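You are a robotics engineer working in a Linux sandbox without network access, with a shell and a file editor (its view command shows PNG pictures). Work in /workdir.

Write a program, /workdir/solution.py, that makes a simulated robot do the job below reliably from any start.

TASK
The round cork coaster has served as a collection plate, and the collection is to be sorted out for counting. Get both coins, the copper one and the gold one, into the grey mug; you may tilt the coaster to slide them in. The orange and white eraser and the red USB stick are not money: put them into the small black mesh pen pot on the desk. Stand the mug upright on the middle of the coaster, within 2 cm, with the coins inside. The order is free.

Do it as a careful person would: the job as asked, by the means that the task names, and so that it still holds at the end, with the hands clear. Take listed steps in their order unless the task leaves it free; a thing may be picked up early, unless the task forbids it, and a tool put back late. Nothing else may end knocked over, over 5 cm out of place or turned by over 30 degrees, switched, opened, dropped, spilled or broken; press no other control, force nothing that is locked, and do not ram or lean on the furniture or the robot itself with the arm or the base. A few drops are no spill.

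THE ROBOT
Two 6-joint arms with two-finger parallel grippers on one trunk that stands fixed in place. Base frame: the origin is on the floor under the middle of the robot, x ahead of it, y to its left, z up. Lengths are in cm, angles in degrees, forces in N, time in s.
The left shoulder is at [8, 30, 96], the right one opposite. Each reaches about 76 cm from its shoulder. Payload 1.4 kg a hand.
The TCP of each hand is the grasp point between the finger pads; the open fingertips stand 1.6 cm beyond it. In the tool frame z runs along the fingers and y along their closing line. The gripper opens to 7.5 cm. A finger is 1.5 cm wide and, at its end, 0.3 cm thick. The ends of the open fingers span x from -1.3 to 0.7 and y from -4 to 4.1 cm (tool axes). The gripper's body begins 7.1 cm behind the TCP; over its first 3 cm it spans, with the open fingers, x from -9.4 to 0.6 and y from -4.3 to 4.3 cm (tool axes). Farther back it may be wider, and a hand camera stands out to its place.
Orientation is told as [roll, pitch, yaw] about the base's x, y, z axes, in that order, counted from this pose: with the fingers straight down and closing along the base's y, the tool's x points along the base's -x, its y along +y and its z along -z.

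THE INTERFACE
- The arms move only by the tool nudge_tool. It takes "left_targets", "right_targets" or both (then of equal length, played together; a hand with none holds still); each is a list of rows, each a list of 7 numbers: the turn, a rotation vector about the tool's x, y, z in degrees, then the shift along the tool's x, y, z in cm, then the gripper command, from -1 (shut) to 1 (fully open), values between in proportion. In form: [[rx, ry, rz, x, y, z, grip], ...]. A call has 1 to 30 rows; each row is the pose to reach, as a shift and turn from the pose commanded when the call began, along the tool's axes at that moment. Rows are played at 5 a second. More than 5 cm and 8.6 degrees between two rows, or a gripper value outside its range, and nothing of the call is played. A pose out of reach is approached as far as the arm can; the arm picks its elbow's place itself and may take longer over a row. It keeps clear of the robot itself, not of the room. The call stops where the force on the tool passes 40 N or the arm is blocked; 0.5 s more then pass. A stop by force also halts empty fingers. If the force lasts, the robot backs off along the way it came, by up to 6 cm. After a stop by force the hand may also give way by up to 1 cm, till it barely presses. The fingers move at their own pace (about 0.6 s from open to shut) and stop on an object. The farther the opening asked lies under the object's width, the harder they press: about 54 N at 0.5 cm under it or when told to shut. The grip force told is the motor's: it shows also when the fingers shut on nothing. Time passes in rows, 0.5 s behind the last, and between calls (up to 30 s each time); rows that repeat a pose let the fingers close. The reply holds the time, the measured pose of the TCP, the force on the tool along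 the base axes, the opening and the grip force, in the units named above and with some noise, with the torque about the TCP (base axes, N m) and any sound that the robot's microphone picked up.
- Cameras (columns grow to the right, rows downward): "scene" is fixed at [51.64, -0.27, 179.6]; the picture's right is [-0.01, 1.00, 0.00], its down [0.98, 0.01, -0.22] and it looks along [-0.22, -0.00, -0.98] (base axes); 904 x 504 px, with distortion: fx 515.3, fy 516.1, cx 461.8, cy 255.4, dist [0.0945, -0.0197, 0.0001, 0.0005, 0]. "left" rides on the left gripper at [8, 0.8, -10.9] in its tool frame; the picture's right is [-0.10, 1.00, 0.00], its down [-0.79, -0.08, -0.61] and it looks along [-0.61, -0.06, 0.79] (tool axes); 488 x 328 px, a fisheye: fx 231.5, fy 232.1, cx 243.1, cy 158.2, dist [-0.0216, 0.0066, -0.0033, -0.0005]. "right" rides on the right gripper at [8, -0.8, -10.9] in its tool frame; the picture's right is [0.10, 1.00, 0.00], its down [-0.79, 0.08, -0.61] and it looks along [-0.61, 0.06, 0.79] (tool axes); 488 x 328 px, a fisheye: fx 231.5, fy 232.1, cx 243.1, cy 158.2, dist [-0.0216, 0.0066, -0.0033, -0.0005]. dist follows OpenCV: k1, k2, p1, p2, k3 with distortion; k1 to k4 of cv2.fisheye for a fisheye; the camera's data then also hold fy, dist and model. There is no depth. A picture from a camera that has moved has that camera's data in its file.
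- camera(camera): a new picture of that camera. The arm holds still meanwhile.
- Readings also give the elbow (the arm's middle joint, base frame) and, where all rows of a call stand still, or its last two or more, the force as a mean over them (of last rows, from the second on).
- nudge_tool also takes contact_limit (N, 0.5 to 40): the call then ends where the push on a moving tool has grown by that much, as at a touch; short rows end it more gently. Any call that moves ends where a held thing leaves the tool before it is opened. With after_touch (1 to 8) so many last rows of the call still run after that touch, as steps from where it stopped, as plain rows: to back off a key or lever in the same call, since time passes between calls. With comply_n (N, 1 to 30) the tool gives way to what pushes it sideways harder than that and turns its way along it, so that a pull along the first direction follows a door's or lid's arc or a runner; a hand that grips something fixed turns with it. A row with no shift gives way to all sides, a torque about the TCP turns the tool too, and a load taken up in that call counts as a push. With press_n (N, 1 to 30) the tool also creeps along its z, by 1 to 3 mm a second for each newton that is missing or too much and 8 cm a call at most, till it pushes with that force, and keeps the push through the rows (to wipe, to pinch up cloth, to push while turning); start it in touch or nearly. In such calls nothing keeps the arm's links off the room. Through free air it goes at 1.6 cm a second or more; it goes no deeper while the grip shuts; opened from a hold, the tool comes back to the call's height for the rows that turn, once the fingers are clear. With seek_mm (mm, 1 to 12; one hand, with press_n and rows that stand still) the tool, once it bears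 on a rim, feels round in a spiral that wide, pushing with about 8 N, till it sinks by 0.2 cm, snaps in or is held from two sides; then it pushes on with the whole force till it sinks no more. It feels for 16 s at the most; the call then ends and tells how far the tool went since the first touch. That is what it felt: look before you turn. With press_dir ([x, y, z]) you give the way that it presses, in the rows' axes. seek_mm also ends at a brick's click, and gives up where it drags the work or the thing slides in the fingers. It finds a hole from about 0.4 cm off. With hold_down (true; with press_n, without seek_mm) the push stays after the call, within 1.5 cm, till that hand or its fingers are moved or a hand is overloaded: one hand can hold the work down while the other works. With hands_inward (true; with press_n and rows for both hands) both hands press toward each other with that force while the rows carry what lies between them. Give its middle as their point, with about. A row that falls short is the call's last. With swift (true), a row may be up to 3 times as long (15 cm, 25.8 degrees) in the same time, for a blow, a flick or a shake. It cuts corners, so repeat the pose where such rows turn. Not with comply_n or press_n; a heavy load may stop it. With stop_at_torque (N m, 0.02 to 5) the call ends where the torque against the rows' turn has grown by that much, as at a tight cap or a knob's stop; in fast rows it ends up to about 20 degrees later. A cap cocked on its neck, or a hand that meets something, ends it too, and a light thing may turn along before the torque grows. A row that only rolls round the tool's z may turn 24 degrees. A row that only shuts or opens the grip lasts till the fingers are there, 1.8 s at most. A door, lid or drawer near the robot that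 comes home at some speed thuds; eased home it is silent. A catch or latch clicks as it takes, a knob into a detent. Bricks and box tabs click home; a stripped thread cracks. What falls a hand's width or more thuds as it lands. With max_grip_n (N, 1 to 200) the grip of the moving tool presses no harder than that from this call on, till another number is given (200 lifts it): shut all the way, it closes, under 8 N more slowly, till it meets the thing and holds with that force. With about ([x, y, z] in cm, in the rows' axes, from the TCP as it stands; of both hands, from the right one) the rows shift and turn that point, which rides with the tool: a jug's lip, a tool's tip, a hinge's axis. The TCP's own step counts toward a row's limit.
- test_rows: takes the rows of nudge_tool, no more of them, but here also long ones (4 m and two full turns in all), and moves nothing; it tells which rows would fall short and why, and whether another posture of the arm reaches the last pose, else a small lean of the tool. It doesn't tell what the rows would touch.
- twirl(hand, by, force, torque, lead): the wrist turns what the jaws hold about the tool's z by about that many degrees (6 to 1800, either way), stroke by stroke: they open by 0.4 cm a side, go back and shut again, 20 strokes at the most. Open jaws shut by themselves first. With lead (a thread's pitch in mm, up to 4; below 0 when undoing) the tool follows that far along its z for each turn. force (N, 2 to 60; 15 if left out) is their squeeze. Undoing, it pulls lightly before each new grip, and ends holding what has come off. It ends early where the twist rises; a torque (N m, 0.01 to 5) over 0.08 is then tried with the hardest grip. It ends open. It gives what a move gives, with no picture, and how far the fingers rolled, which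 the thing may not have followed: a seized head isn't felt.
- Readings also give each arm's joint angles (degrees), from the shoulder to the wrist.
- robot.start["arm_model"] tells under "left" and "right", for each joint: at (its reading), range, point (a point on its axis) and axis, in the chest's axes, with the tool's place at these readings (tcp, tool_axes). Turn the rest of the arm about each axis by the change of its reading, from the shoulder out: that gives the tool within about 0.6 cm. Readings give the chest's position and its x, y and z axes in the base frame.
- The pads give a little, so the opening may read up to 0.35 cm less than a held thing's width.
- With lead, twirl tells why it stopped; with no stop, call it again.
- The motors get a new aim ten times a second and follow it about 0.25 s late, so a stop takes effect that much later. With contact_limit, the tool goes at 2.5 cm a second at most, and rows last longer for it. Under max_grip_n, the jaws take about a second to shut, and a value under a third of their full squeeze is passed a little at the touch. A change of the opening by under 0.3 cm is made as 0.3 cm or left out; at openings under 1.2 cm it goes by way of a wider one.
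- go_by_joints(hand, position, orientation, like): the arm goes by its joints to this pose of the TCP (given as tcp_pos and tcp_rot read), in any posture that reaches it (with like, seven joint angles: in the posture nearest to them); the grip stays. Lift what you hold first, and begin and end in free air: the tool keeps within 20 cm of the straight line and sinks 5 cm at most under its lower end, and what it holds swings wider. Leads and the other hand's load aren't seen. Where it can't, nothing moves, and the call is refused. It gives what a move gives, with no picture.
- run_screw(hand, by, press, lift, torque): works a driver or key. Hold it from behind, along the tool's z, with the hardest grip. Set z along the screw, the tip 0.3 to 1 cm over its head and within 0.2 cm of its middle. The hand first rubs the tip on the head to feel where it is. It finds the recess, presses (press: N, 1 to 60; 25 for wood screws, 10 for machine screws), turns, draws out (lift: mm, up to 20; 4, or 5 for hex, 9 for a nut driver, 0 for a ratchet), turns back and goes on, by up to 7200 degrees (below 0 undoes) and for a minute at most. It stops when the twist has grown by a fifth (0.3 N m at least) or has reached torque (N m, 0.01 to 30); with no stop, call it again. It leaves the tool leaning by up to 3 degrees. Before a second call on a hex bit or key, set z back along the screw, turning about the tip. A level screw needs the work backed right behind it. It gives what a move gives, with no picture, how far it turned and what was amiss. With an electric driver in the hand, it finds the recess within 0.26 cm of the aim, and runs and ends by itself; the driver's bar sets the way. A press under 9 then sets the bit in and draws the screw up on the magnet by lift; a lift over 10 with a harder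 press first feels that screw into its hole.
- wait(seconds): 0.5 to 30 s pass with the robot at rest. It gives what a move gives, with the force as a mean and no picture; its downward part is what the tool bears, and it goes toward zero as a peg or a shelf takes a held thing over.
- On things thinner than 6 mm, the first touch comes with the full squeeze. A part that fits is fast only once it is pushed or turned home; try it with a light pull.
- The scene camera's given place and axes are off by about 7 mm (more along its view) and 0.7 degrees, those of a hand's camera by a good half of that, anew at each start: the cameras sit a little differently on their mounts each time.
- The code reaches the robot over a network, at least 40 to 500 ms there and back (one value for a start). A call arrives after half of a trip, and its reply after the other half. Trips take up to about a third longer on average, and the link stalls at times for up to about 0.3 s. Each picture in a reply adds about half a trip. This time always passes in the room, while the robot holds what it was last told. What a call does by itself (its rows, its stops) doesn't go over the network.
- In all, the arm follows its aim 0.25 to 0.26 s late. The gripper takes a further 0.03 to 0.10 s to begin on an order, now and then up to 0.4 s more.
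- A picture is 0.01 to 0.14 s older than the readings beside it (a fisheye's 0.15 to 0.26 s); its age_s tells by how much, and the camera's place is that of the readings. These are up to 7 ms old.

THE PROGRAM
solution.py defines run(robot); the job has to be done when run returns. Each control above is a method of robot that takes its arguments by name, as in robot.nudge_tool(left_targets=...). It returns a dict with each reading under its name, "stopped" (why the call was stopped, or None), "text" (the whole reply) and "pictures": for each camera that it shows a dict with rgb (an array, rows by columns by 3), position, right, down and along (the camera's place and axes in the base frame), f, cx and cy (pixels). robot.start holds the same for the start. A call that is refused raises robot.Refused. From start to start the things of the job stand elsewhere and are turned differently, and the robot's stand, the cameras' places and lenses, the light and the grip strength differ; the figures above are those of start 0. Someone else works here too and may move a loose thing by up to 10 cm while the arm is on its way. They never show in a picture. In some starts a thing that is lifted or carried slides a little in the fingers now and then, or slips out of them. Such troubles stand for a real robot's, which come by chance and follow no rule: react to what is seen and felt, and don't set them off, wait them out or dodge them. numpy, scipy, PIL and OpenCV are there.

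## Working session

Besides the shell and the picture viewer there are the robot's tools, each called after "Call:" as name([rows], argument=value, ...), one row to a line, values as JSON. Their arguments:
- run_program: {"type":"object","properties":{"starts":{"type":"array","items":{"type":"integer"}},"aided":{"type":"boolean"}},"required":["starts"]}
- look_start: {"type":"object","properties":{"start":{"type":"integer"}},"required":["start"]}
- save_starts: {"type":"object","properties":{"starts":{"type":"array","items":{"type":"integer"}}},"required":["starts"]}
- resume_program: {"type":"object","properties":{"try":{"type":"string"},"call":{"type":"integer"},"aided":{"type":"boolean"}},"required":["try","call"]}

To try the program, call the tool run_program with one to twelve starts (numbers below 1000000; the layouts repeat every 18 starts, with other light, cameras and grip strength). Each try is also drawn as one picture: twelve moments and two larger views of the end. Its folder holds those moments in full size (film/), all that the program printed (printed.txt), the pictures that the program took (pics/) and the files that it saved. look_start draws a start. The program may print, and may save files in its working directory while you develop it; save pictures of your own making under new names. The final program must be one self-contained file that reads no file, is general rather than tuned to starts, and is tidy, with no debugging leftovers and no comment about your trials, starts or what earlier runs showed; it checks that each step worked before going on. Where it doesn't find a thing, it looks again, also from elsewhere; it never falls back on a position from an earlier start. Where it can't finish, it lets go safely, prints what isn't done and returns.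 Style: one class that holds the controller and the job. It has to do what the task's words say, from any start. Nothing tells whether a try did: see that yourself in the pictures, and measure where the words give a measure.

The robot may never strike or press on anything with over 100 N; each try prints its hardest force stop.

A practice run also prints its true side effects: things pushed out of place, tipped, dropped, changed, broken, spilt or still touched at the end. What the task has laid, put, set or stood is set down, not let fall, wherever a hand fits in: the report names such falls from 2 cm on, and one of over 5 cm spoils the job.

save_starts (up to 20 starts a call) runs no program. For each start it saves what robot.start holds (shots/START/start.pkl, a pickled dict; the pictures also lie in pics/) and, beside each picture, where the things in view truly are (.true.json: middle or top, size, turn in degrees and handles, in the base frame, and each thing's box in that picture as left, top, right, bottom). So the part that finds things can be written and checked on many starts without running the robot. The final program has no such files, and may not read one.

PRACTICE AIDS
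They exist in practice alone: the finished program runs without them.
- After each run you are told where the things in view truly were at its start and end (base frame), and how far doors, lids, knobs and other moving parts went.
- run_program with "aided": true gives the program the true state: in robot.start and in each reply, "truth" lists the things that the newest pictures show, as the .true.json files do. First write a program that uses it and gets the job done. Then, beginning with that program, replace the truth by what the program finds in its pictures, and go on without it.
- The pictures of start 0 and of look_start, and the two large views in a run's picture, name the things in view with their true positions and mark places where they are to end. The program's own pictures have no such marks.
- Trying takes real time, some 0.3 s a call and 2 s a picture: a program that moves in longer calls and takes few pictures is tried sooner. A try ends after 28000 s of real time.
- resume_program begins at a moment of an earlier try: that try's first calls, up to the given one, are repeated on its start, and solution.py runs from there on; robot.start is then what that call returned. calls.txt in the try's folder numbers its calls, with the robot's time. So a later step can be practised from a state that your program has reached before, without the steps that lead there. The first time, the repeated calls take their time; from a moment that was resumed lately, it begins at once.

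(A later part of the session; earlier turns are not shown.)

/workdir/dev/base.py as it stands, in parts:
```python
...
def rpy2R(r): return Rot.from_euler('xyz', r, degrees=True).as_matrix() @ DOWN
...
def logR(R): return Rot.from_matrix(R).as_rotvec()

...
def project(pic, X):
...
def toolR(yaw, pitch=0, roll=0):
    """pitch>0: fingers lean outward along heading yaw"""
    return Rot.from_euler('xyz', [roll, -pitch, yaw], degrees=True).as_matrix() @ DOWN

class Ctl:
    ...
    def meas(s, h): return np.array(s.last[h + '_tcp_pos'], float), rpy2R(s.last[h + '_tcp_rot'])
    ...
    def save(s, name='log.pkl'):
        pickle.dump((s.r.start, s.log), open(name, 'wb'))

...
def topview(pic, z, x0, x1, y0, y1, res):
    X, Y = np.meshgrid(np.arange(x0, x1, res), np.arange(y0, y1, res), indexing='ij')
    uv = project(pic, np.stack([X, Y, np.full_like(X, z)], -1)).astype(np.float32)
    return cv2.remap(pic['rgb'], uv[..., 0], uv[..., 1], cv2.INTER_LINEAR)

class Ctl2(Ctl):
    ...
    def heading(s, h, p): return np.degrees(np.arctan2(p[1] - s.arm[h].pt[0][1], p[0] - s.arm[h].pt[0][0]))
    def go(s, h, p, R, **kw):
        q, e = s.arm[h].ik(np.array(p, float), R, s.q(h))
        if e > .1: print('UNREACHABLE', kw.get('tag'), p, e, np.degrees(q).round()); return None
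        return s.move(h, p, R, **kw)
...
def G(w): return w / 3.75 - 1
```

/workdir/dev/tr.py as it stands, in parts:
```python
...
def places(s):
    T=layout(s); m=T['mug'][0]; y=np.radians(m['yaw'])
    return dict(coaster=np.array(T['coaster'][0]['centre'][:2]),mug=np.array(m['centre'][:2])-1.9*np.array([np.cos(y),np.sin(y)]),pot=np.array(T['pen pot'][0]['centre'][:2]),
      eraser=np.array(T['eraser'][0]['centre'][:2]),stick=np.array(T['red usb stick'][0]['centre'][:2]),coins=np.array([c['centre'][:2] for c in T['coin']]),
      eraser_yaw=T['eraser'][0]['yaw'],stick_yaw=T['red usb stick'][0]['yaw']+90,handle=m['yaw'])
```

View /workdir/dev/v.png

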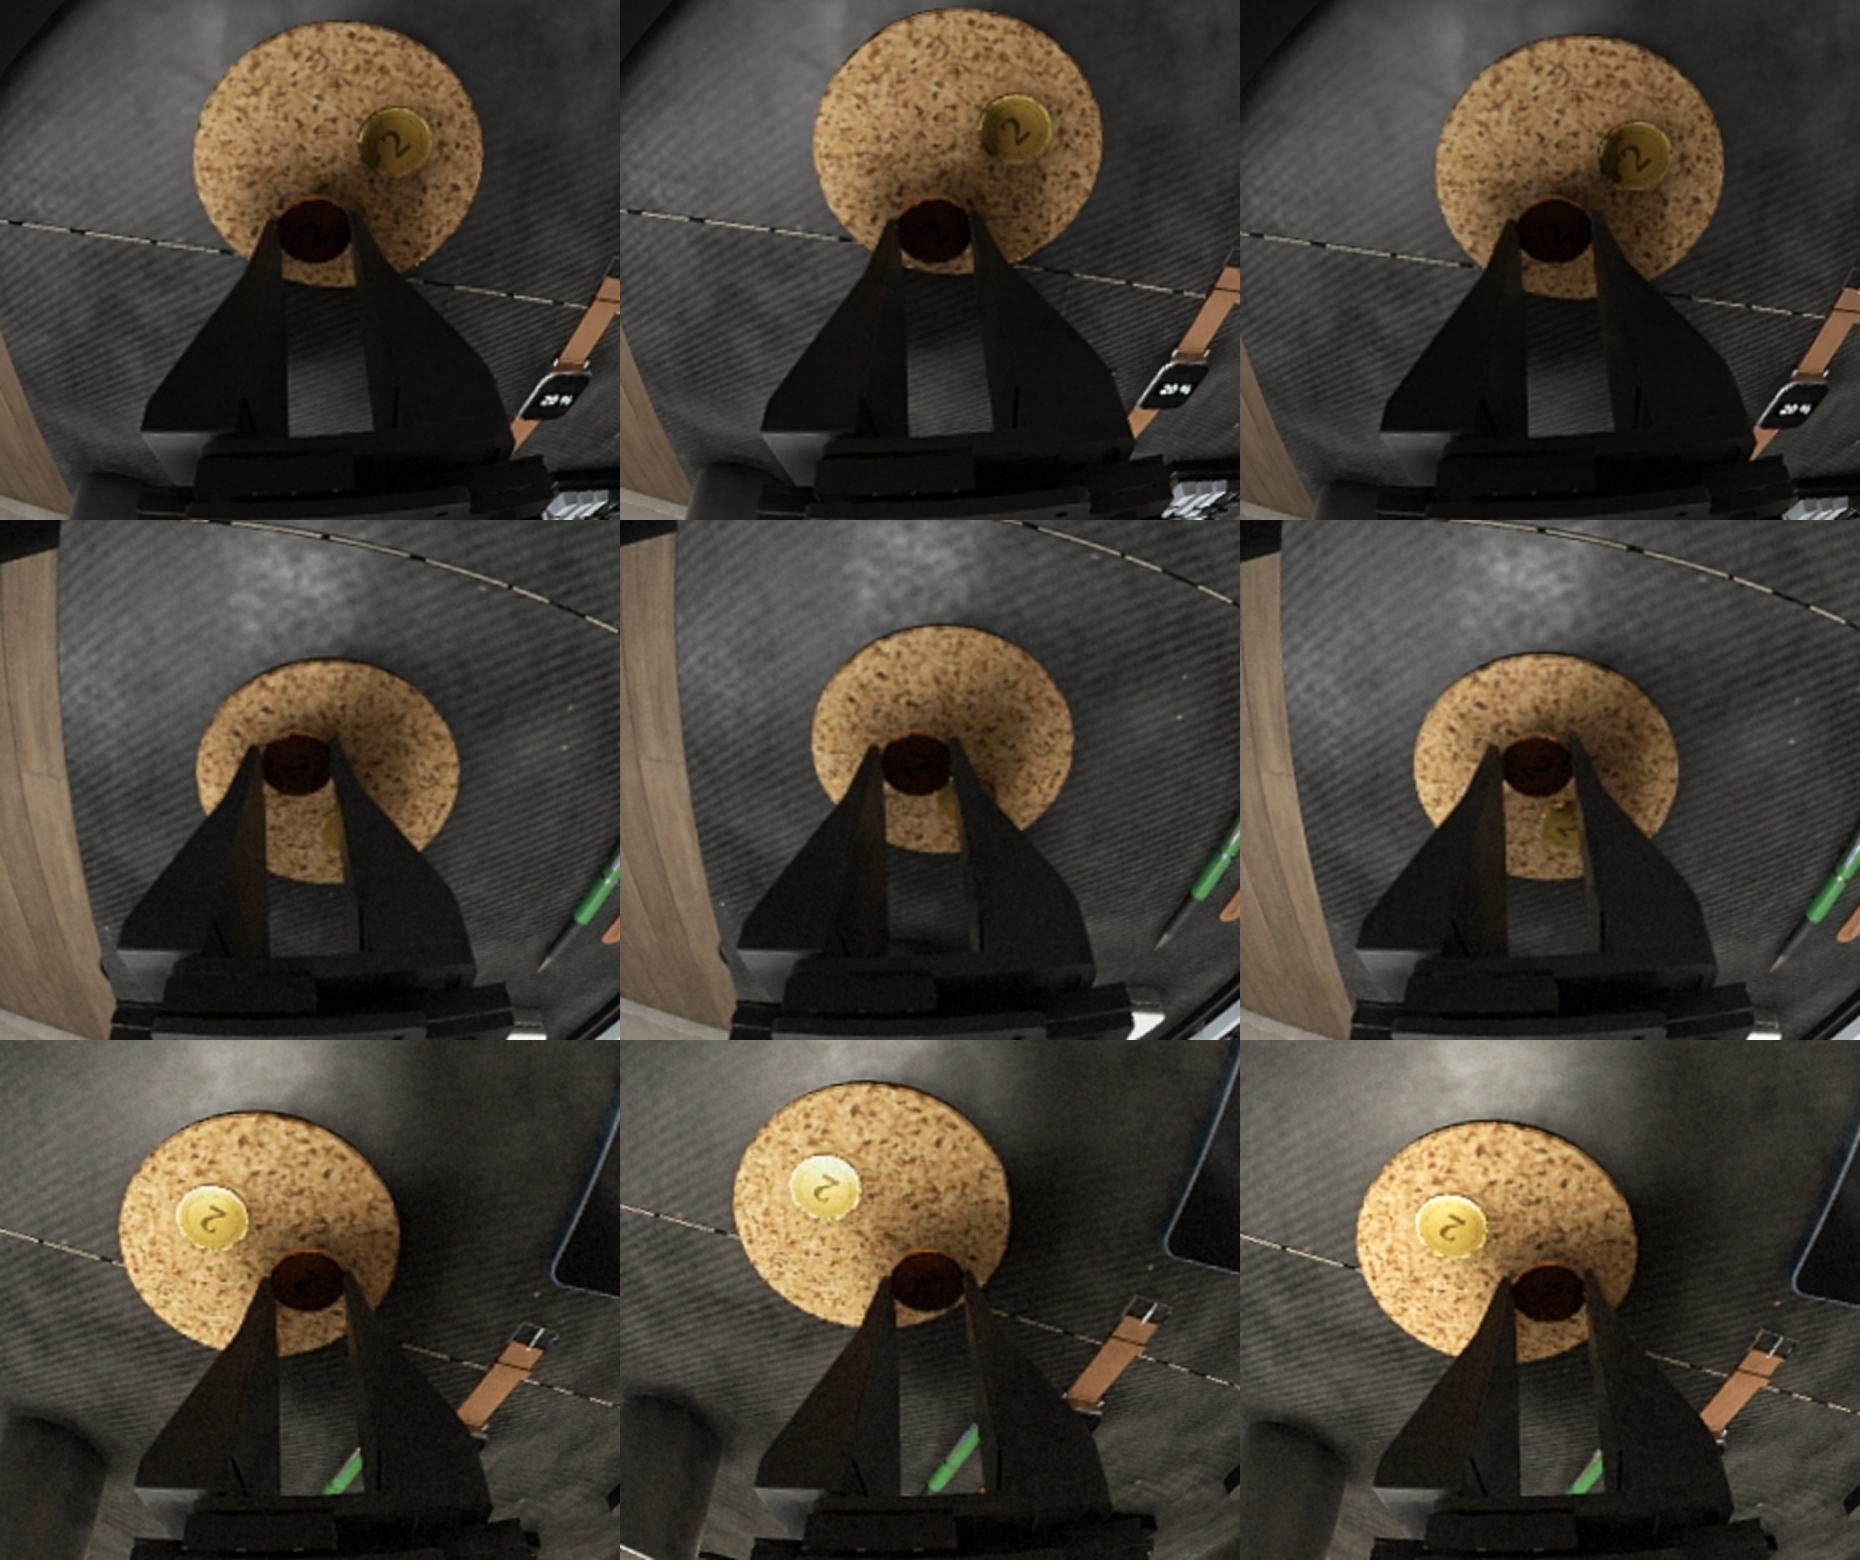

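```bash
cd /workdir && cat > dev/f1.py <<'E'
import sys; sys.path.insert(0,'/workdir/dev')
from base import *
from PIL import Image
def toolcam(st,h):
    pic=dict(st['pictures'][h]); R=rpy2R(st[h+'_tcp_rot']); P=np.array(st[h+'_tcp_pos'])
    pic['position']=R.T@(pic['position']-P)
    for k in('right','down','along'): pic[k]=R.T@np.array(pic[k])
    return pic
if __name__=='__main__':
  ims=[]
  for s,h in ((1,'right'),(4,'right'),(13,'right'),(2,'left')):
    st=pickle.load(open(f'shots/{s}/start.pkl','rb')); pic=toolcam(st,h)
    print(pic['position'].round(2),pic['along'].round(3),pic['f'],pic['cx'],pic['cy'])
    g=(255*(pic['rgb']/255.)**.6).astype(np.uint8)
    im=cv2.resize(g[105:275,90:400],None,fx=3,fy=3,interpolation=cv2.INTER_CUBIC)
    for sg in(-1,1):
        for X in ([.55,3.75,1.6],[.55,4.05,1.6],[-.6,3.75,1.6],[-3.2,3.75,-1.2],[-5.4,3.75,-3.6],[-9.4,3.75,-5.6],[.55,6.2,-5.6],[.55,3.75,-5.6],[.55,3.75,-2]):
            u=(project(pic,np.array(X)*[1,sg,1])-[90,105]+.5)*3-.5; cv2.circle(im,tuple(np.round(u).astype(int).tolist()),3,(255,255,0),-1)
    ims.append(im)
  Image.fromarray(np.vstack([np.hstack(ims[:2]),np.hstack(ims[2:])])).save('dev/v.png')
E
python3 dev/f1.py
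```

```text
[  8.02  -0.79 -10.97] [-0.609  0.059  0.791] 231.5 243.1 158.2
[  7.99  -0.77 -10.99] [-0.608  0.06   0.791] 231.5 243.1 158.2
[  7.99  -0.8  -11.01] [-0.61  0.06  0.79] 231.5 243.1 158.2
[  7.95   0.83 -10.98] [-0.609 -0.062  0.791] 231.5 243.1 158.2
```

View /workdir/dev/v.png

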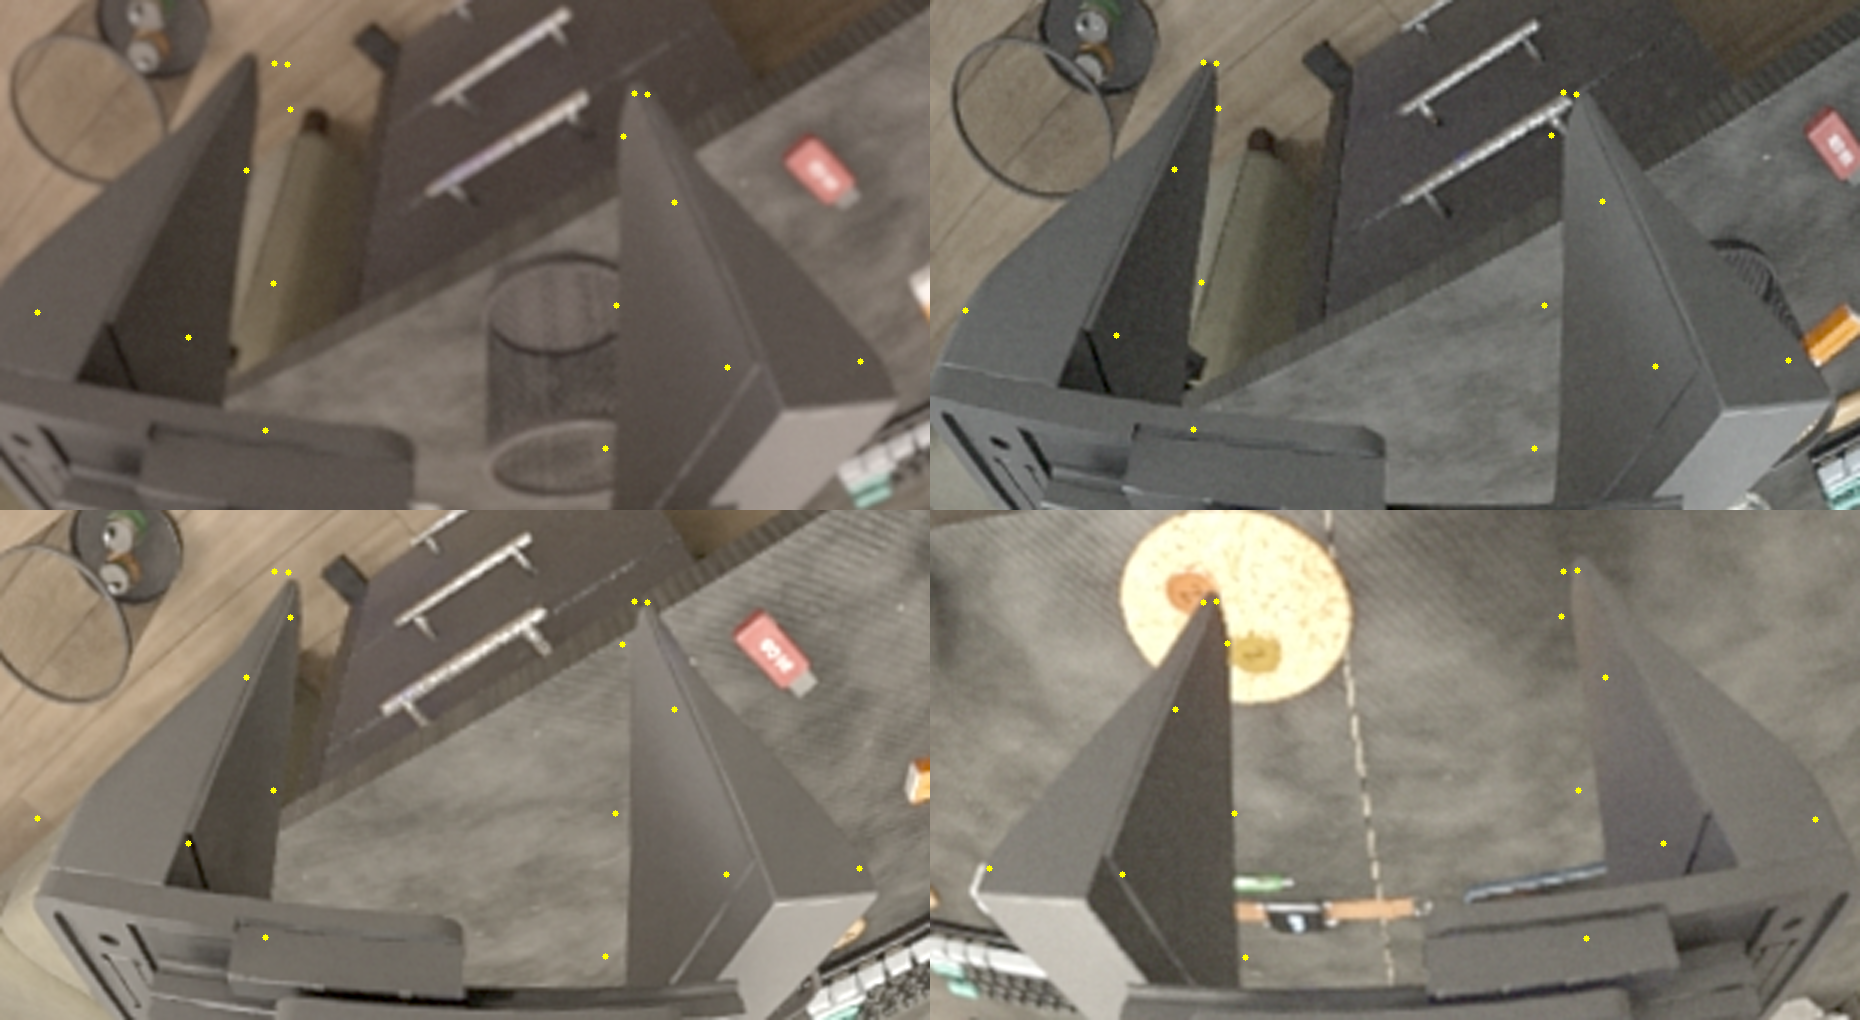

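```bash
cd /workdir && cat > dev/f2.py <<'E'
import sys; sys.path.insert(0,'/workdir/dev')
from base import *; from f1 import toolcam
from scipy.ndimage import map_coordinates
from PIL import Image
Zo=np.array([1.6,.8,0,-1,-2,-3,-4,-5,-5.6]); To=np.array([.25,.4,.6,.95,1.3,1.7,2.1,2.4,2.5])
Zi=np.array([1.6,1.0,0,-1,-2,-3,-4]); Xi=np.interp(-Zi,[-1.6,1.2,3.6,5.6],[-.6,-3.2,-5.4,-7.5]); Yi=np.zeros(len(Zi))
def model(w,To,Yi,tipz=1.6):
    P=[];T=[];K=[]
    for sg in(-1,1):
        for k,line in enumerate((np.c_[.55+0*Zo,w/2+To,Zo],np.c_[Xi,w/2+Yi,Zi])):
            line=line*[1,sg,1]
            for j,(a,b) in enumerate(zip(line[:-1],line[1:])):
                for f in(.17,.5,.83): P.append(a+(b-a)*f);T.append((b-a)/np.linalg.norm(b-a));K.append((k,j,f,sg))
    return np.array(P),np.array(T),K
def tensor(pic,s):
    L=cv2.GaussianBlur(np.log(pic['rgb'].astype(np.float32)+12),(0,0),.9)
    gx,gy=cv2.Sobel(L,-1,1,0)/8,cv2.Sobel(L,-1,0,1)/8
    e=(gx*gx+gy*gy).sum(2)+3*.02**2
    return [cv2.GaussianBlur(a/e,(0,0),s) for a in((gx*gx-gy*gy).sum(2),(2*gx*gy).sum(2))],(gx,gy)
def frame(pic,P,T):
    uv=project(pic,P); t=project(pic,P+.05*T)-uv; t/=np.linalg.norm(t,axis=-1,keepdims=True); return uv,np.stack([t[...,1],-t[...,0]],-1)
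def coarse(pic,P,T,C):
    g=np.arange(-1.05,1.06,.15); G=np.stack(np.meshgrid(g,g,g,indexing='ij'),-1).reshape(-1,3)
    _,n=frame(pic,P,T); uv=project(pic,P[None]-G[:,None]).astype(np.float32)
    a,b=[cv2.remap(c,uv[...,0],uv[...,1],cv2.INTER_LINEAR) for c in C]
    s=(a*(n[:,0]**2-n[:,1]**2)+b*2*n[:,0]*n[:,1]).mean(1)-.02*(G**2).sum(1)
    return G[s.argmax()],s.max()
def offs(pic,P,T,g,rng):
    uv,n=frame(pic,P,T); t=np.arange(-rng,rng+.01,.25); Q=(uv[:,None]+t[None,:,None]*n[:,None]).astype(np.float32)
    a,b=[cv2.remap(c,Q[...,0],Q[...,1],cv2.INTER_CUBIC) for c in g]
    s=np.linalg.norm(a*n[:,None,None,0]+b*n[:,None,None,1],axis=2); i=s.argmax(1)
    return uv+t[i][:,None]*n,n,(s.max(1)>.04)&(i>0)&(i<len(t)-1)
if __name__=='__main__':
  pics=[toolcam(pickle.load(open(f'shots/{s}/start.pkl','rb')),h) for s in range(54) for h in('left','right')]
  TS=[tensor(p,1.2) for p in pics]
  for it in range(4):
    P,T,K=model(7.5,To,Yi); data=[];X=[];R=[]
    for pic,(C,g) in zip(pics,TS):
        x,s=coarse(pic,P,T,C)
        for rng in(5,3):
            tg,n,ok=offs(pic,P-x,T,g,rng)
            o=least_squares(lambda x:np.r_[((project(pic,P-x)-tg)*n).sum(1)[ok],x],x,loss='cauchy',f_scale=.7); x=o.x
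        data.append((tg,n,ok)); X.append(x); R.append(np.median(np.abs(o.fun)))
    X=np.array(X); print('mount mean',X[0::2].mean(0).round(2),X[1::2].mean(0).round(2),'sd',X.std(0).round(2),'max',np.abs(X).max(0).round(2),'res',np.percentile(R,[50,90,100]).round(2))
    def res(v):
        Q=model(7.5,v[:9],v[9:])[0]
        return np.concatenate([((project(p,Q-x)-tg)*n).sum(1)[ok] for p,x,(tg,n,ok) in zip(pics,X-X.mean(0)*(it>0),data)])
    v=least_squares(res,np.r_[To,Yi],loss='cauchy',f_scale=1).x; To,Yi=v[:9],v[9:]; print(To.round(2),Yi.round(2))
  print(X[:36].round(2).tolist())
  ims=[]
  for i in np.argsort(R)[[0,50,100,105,106,107]]:
    pic=pics[i]; g=(255*(pic['rgb']/255.)**.6).astype(np.uint8); im=cv2.resize(g[105:275,90:400],None,fx=2,fy=2,interpolation=cv2.INTER_CUBIC)
    for u in (project(pic,P-X[i])-[90,105]+.5)*2-.5: cv2.circle(im,tuple(np.round(u).astype(int).tolist()),1,(255,255,0),-1)
    ims.append(im)
  Image.fromarray(np.vstack([np.hstack(ims[:3]),np.hstack(ims[3:])])).save('dev/v.png')
E
time python3 dev/f2.py
```

```text
mount mean [-0.08  0.09  0.52] [-0.13 -0.02  0.62] sd [0.33 0.26 0.39] max [1.14 0.8  1.75] res [0.65 0.76 0.92]
[0.29 0.45 0.58 0.86 1.3  1.7  2.12 2.43 2.45] [-0.06 -0.06 -0.04  0.03  0.1   0.12  0.11]
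mount mean [-0.09  0.09  0.56] [-0.12 -0.01  0.6 ] sd [0.33 0.25 0.36] max [1.09 0.77 1.6 ] res [0.33 0.48 0.59]
[0.29 0.47 0.57 0.76 1.18 1.59 2.02 2.47 2.54] [0.04 0.05 0.07 0.13 0.19 0.28 0.34]
mount mean [ 0.03  0.11 -0.01] [ 0.   -0.02 -0.  ] sd [0.34 0.26 0.37] max [1.23 0.81 1.05] res [0.28 0.48 0.65]
[0.29 0.45 0.59 0.77 1.18 1.59 2.02 2.39 2.54] [0.03 0.05 0.08 0.13 0.2  0.25 0.33]
mount mean [0.02 0.11 0.  ] [-0.   -0.02 -0.  ] sd [0.34 0.26 0.37] max [1.22 0.81 1.06] res [0.29 0.46 0.58]
[0.29 0.45 0.6  0.77 1.18 1.59 2.02 2.38 2.53] [0.03 0.05 0.08 0.13 0.2  0.24 0.33]
[[-0.07, -0.3, -0.1], [-0.68, -0.25, -0.0], [-0.06, 0.17, -0.29], [-0.7, 0.41, 0.76], [-0.3, -0.22, 0.14], [1.22, -0.33, -0.98], [-0.4, 0.34, -0.26], [0.0, 0.37, -0.17], [0.15, 0.41, -0.24], [-0.28, -0.11, 0.4], [0.49, 0.39, -0.16], [0.0, 0.0, 0.0], [0.09, 0.26, 0.2], [-0.1, -0.03, -0.17], [-0.23, 0.08, 0.46], [0.17, -0.07, 0.03], [-0.24, 0.08, -0.04], [0.2, -0.01, -0.45], [-0.12, 0.11, -0.08], [-0.18, 0.13, -0.26], [0.13, -0.24, 0.05], [-0.55, 0.32, 0.85], [0.68, 0.48, -0.35], [0.12, -0.08, -0.0], [0.12, -0.23, 0.49], [0.03, 0.25, -0.05], [0.19, 0.02, -0.21], [0.25, -0.31, -0.18], [0.17, 0.19, 0.16], [-0.22, 0.38, -0.15], [0.65, 0.35, -0.43], [-0.05, 0.02, 0.19], [0.25, 0.07, 0.21], [0.09, -0.14, -0.12], [0.41, 0.06, -0.06], [0.48, -0.09, -0.17]]
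real	0m14.905s
user	0m13.318s
sys	0m3.989s
```

View /workdir/dev/v.png

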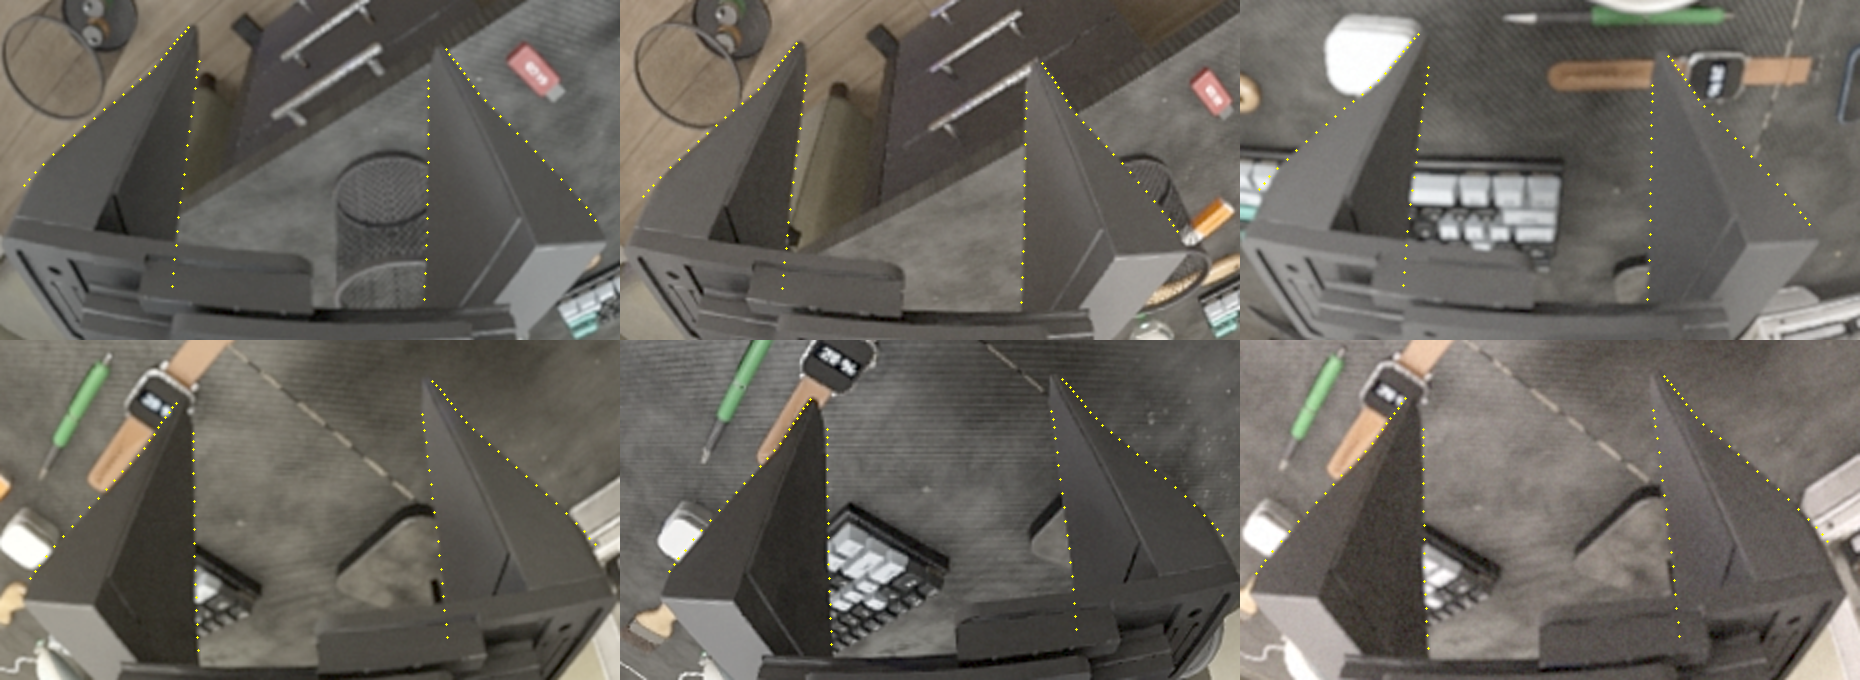

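```bash
cd /workdir && cat > dev/p6.py <<'E'
def run(robot):
    import contextlib, json
    with contextlib.redirect_stdout(open('out.txt', 'w')):
        c = Ctl2(robot); out = []
        for h, y, yaws in (('left', 10.4, range(-150, 61, 15)), ('right', -7.5, range(-60, 151, 15))):
            home = c.meas(h)
            c.go(h, [33, y, 90], toolR(c.heading(h, (33, y)), 0), grip=G(3.6), tag='up')
            p0, R0 = c.cmd[h]
            for pit in (0, -10, -20):
                for yaw in yaws:
                    R = toolR(yaw, pit); w = np.degrees(logR(R0.T @ R))
                    rows = [[float(v) for v in np.r_[w, R0.T @ (np.array([x, y, 77.2]) - p0), G(3.6)]] for x in np.arange(30, 15.4, -.5)]
                    r = robot.test_rows(**{h + '_targets': rows}); out.append((h, pit, yaw, r['text']))
            c.go(h, home[0] + [0, 0, 3], toolR(0, 10), tag='home')
        json.dump(out, open('probe.json', 'w'))
E
cat dev/base.py dev/p6.py > solution.py
```

```text
(no output)
```

Call:
run_program(starts=[14], aided=true)

```text
start 14: the program ran to its end; ended at 19 s after 94 calls; force stops 0; side effects: none; picture: runs/009_start14/film.png
truly, at the start (base frame, cm): coin middle [23.5, 12.1, 75.7], turned -155.0 degrees; mug middle [40.4, -3.5, 79.7], turned -45.0 degrees; coin middle [19.8, 10.4, 75.7], turned -155.0 degrees; eraser middle [54.8, 1.9, 75.6], turned -55.0 degrees; pen pot middle [63.2, -25.6, 79.9], turned 110.0 degrees; red usb stick middle [49.4, -19.1, 75.4], turned 143.0 degrees; coaster top [21.8, 10.8, 75.6], turned -155.0 degrees; buckle watch strap middle [42.8, 24.1, 75.2], turned to 0.9 degrees (shut -20.0, open 75.0); blue phone middle [33.0, 33.7, 75.4], turned 56.0 degrees; smart watch middle [46.7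, 20.5, 75.5], turned 47.0 degrees; phone charging disc middle [59.5, 39.0, 88.1], turned to -0.0 degrees (shut 0.0, open 73.0); long watch strap middle [51.4, 16.1, 75.2], turned to 0.8 degrees (shut -20.0, open 75.0); pen middle [48.3, 12.9, 75.5], turned -43.0 degrees; control key middle [60.5, 18.5, 77.6], slid to -0.0 (shut 0.0, open 0.4); charging stand middle [62.4, 38.2, 81.7], turned -34.0 degrees; shift key middle [62.6, 19.1, 77.6], slid to -0.0 (shut 0.0, open 0.4)
truly, at the end (base frame, cm): coin middle [23.5, 12.1, 75.7], turned -155.0 degrees; mug middle [40.4, -3.5, 79.7], turned -45.0 degrees; coin middle [19.8, 10.4, 75.7], turned -155.0 degrees; eraser middle [54.8, 1.9, 75.6], turned -55.0 degrees; pen pot middle [63.2, -25.6, 79.9], turned 110.0 degrees; red usb stick middle [49.4, -19.1, 75.4], turned 143.0 degrees; coaster top [21.8, 10.8, 75.6], turned -155.0 degrees; buckle watch strap middle [42.8, 24.1, 75.2], turned to 0.9 degrees (shut -20.0, open 75.0); blue phone middle [33.0, 33.7, 75.4], turned 56.0 degrees; smart watch middle [46.7, 20.5, 75.5], turned 47.0 degrees; phone charging disc middle [59.5, 39.0, 88.1], turned to -0.0 degrees (shut 0.0, open 73.0); long watch strap middle [51.4, 16.1, 75.2], turned to 0.8 degrees (shut -20.0, open 75.0); pen middle [48.3, 12.9, 75.5], turned -43.0 degrees; control key middle [60.5, 18.5, 77.6], slid to -0.0 (shut 0.0, open 0.4); charging stand middle [62.4, 38.2, 81.7], turned -34.0 degrees; shift key middle [62.6, 19.1, 77.6], slid to -0.0 (shut 0.0, open 0.4)
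truly, parts that move: buckle watch strap turns from -20 (shut) to 75 (open) degrees: 0.9 at the start, 0.9 to 0.9 on the way, 0.9 at the end; phone charging disc turns from 0 (shut) to 73 (open) degrees: -0 at the start, -0 to -0 on the way, -0 at the end; long watch strap turns from -20 (shut) to 75 (open) degrees: 0.8 at the start, 0.8 to 0.8 on the way, 0.8 at the end; control key slides from 0 (shut) to 4 (open) mm: -0 at the start, -0 to -0 on the way, -0 at the end; shift key slides from 0 (shut) to 4 (open) mm: -0 at the start, -0 to -0 on the way, -0 at the end; earbud case lid turns from 0 (shut) to 105 (open) degrees: -0 at the start, -0 to -0 on the way, -0 at the end
```

```bash
cd /workdir && python3 - <<'E'
import json,re
o=json.load(open('runs/009_start14/probe.json'))
print(o[10][3][-900:]); print(o[0][3][-500:])
E
```

```text
left hand would fall short: row 28, 29, 30 (row 28: the arm would meet the robot's body; short by 0.6 cm and 0.0 degrees; no clear posture reaches the last pose from here)
left hand would fall short: row 9, 10, 11, 12, 13, 14, 15, 16, 17, 18, 19, 20, 21, 22, 23, 24, 25, 26, 27, 28, 29, 30 (row 9: the arm would meet the robot's body; short by 0.7 cm and 0.0 degrees; no clear posture reaches the last pose from here)
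```

```bash
cd /workdir && python3 - <<'E'
import json,re
o=json.load(open('runs/009_start14/probe.json'))
D={}
for h,pit,yaw,t in o:
    m=re.search(r'\(row (\d+): ([^;]*); short by ([\d.]+) cm and ([\d.]+)',t)
    D.setdefault((h,pit),[]).append(f"{yaw}:{30-.5*(int(m[1])-1)+float(m[3]):.1f}{'' if 'body' in m[2] else '*'}" if m else f'{yaw}:ok')
for k,v in D.items(): print(k,' '.join(v))
print({re.search(r'\(row (\d+): ([^;]*)',t)[2] for *_,t in o if 'row' in t and '(row' in t})
E
```

```text
('left', 0) -150:26.7 -135:26.1 -120:24.8 -105:23.0 -90:20.9 -75:20.8 -60:20.5 -45:19.9 -30:19.2 -15:18.2 0:17.1 15:18.1 30:19.0 45:19.8 60:20.3
('left', -10) -150:27.6 -135:26.8 -120:25.3 -105:23.3 -90:20.9 -75:20.6 -60:20.1 -45:19.3 -30:18.3 -15:17.5 0:16.8 15:17.5 30:18.3 45:19.1 60:19.9
('left', -20) -150:28.2 -135:27.3 -120:25.7 -105:23.4 -90:20.9 -75:20.3 -60:19.6 -45:18.6 -30:17.8 -15:17.1 0:16.4 15:17.1 30:17.8 45:18.6 60:19.5
('right', 0) -60:20.3 -45:19.8 -30:19.0 -15:18.1 0:17.1 15:18.1 30:19.2 45:19.9 60:20.4 75:20.8 90:20.8 105:22.9 120:24.8 135:26.0 150:26.7
('right', -10) -60:19.9 -45:19.2 -30:18.3 -15:17.5 0:16.7 15:17.4 30:18.3 45:19.3 60:20.0 75:20.5 90:20.8 105:23.1 120:25.3 135:26.7 150:27.5
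('right', -20) -60:19.5 -45:18.6 -30:17.8 -15:17.1 0:16.3 15:17.0 30:17.8 45:18.6 60:19.6 75:20.3 90:20.8 105:23.4 120:25.7 135:27.3 150:28.1
{"the arm would meet the robot's body"}
```

```bash
cd /workdir && cat > dev/c1.py <<'E'
import sys; sys.path.insert(0,'/workdir/dev')
from base import *; import tr, truecam, json
from PIL import Image
def balance(rgb):
    x=cv2.blur(rgb.astype(np.float32),(5,5))[::4,::4].reshape(-1,3); x=x[(x.min(1)>15)&(x.max(1)<200)]
    w=x[:,0]/x[:,2]; lo,hi=np.percentile(w,[10,40]); g=x[(w>=lo)&(w<=hi)].mean(0)
    return rgb.astype(np.float32)*(g.mean()/g)
rows={k:[] for k in('eraser','stick','pot','mug','coaster')}
for s in range(0,54):
    st=pickle.load(open(f'shots/{s}/start.pkl','rb')); pic=dict(st['pictures']['scene']); P=tr.places(s); pic['rgb']=np.clip(balance(pic['rgb']),0,255).astype(np.uint8)
    for k,z,r in(('eraser',76,5),('stick',75.6,5),('pot',84.8,8),('mug',84.5,8),('coaster',75.6,7)):
        c=P[k]; rows[k].append(topview(pic,z,c[0]-r,c[0]+r,c[1]-r,c[1]+r,r/50)[:100,:100])
def grid(L): return np.vstack([np.hstack(L[i:i+18]) for i in range(0,54,18)])
g=[grid(rows[k]) for k in rows]; g[2]=(255*(g[2]/255.)**.6).astype(np.uint8)
Image.fromarray(np.vstack(g)).save('dev/v.png')
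E
python3 dev/c1.py
```

```text
(no output)
```

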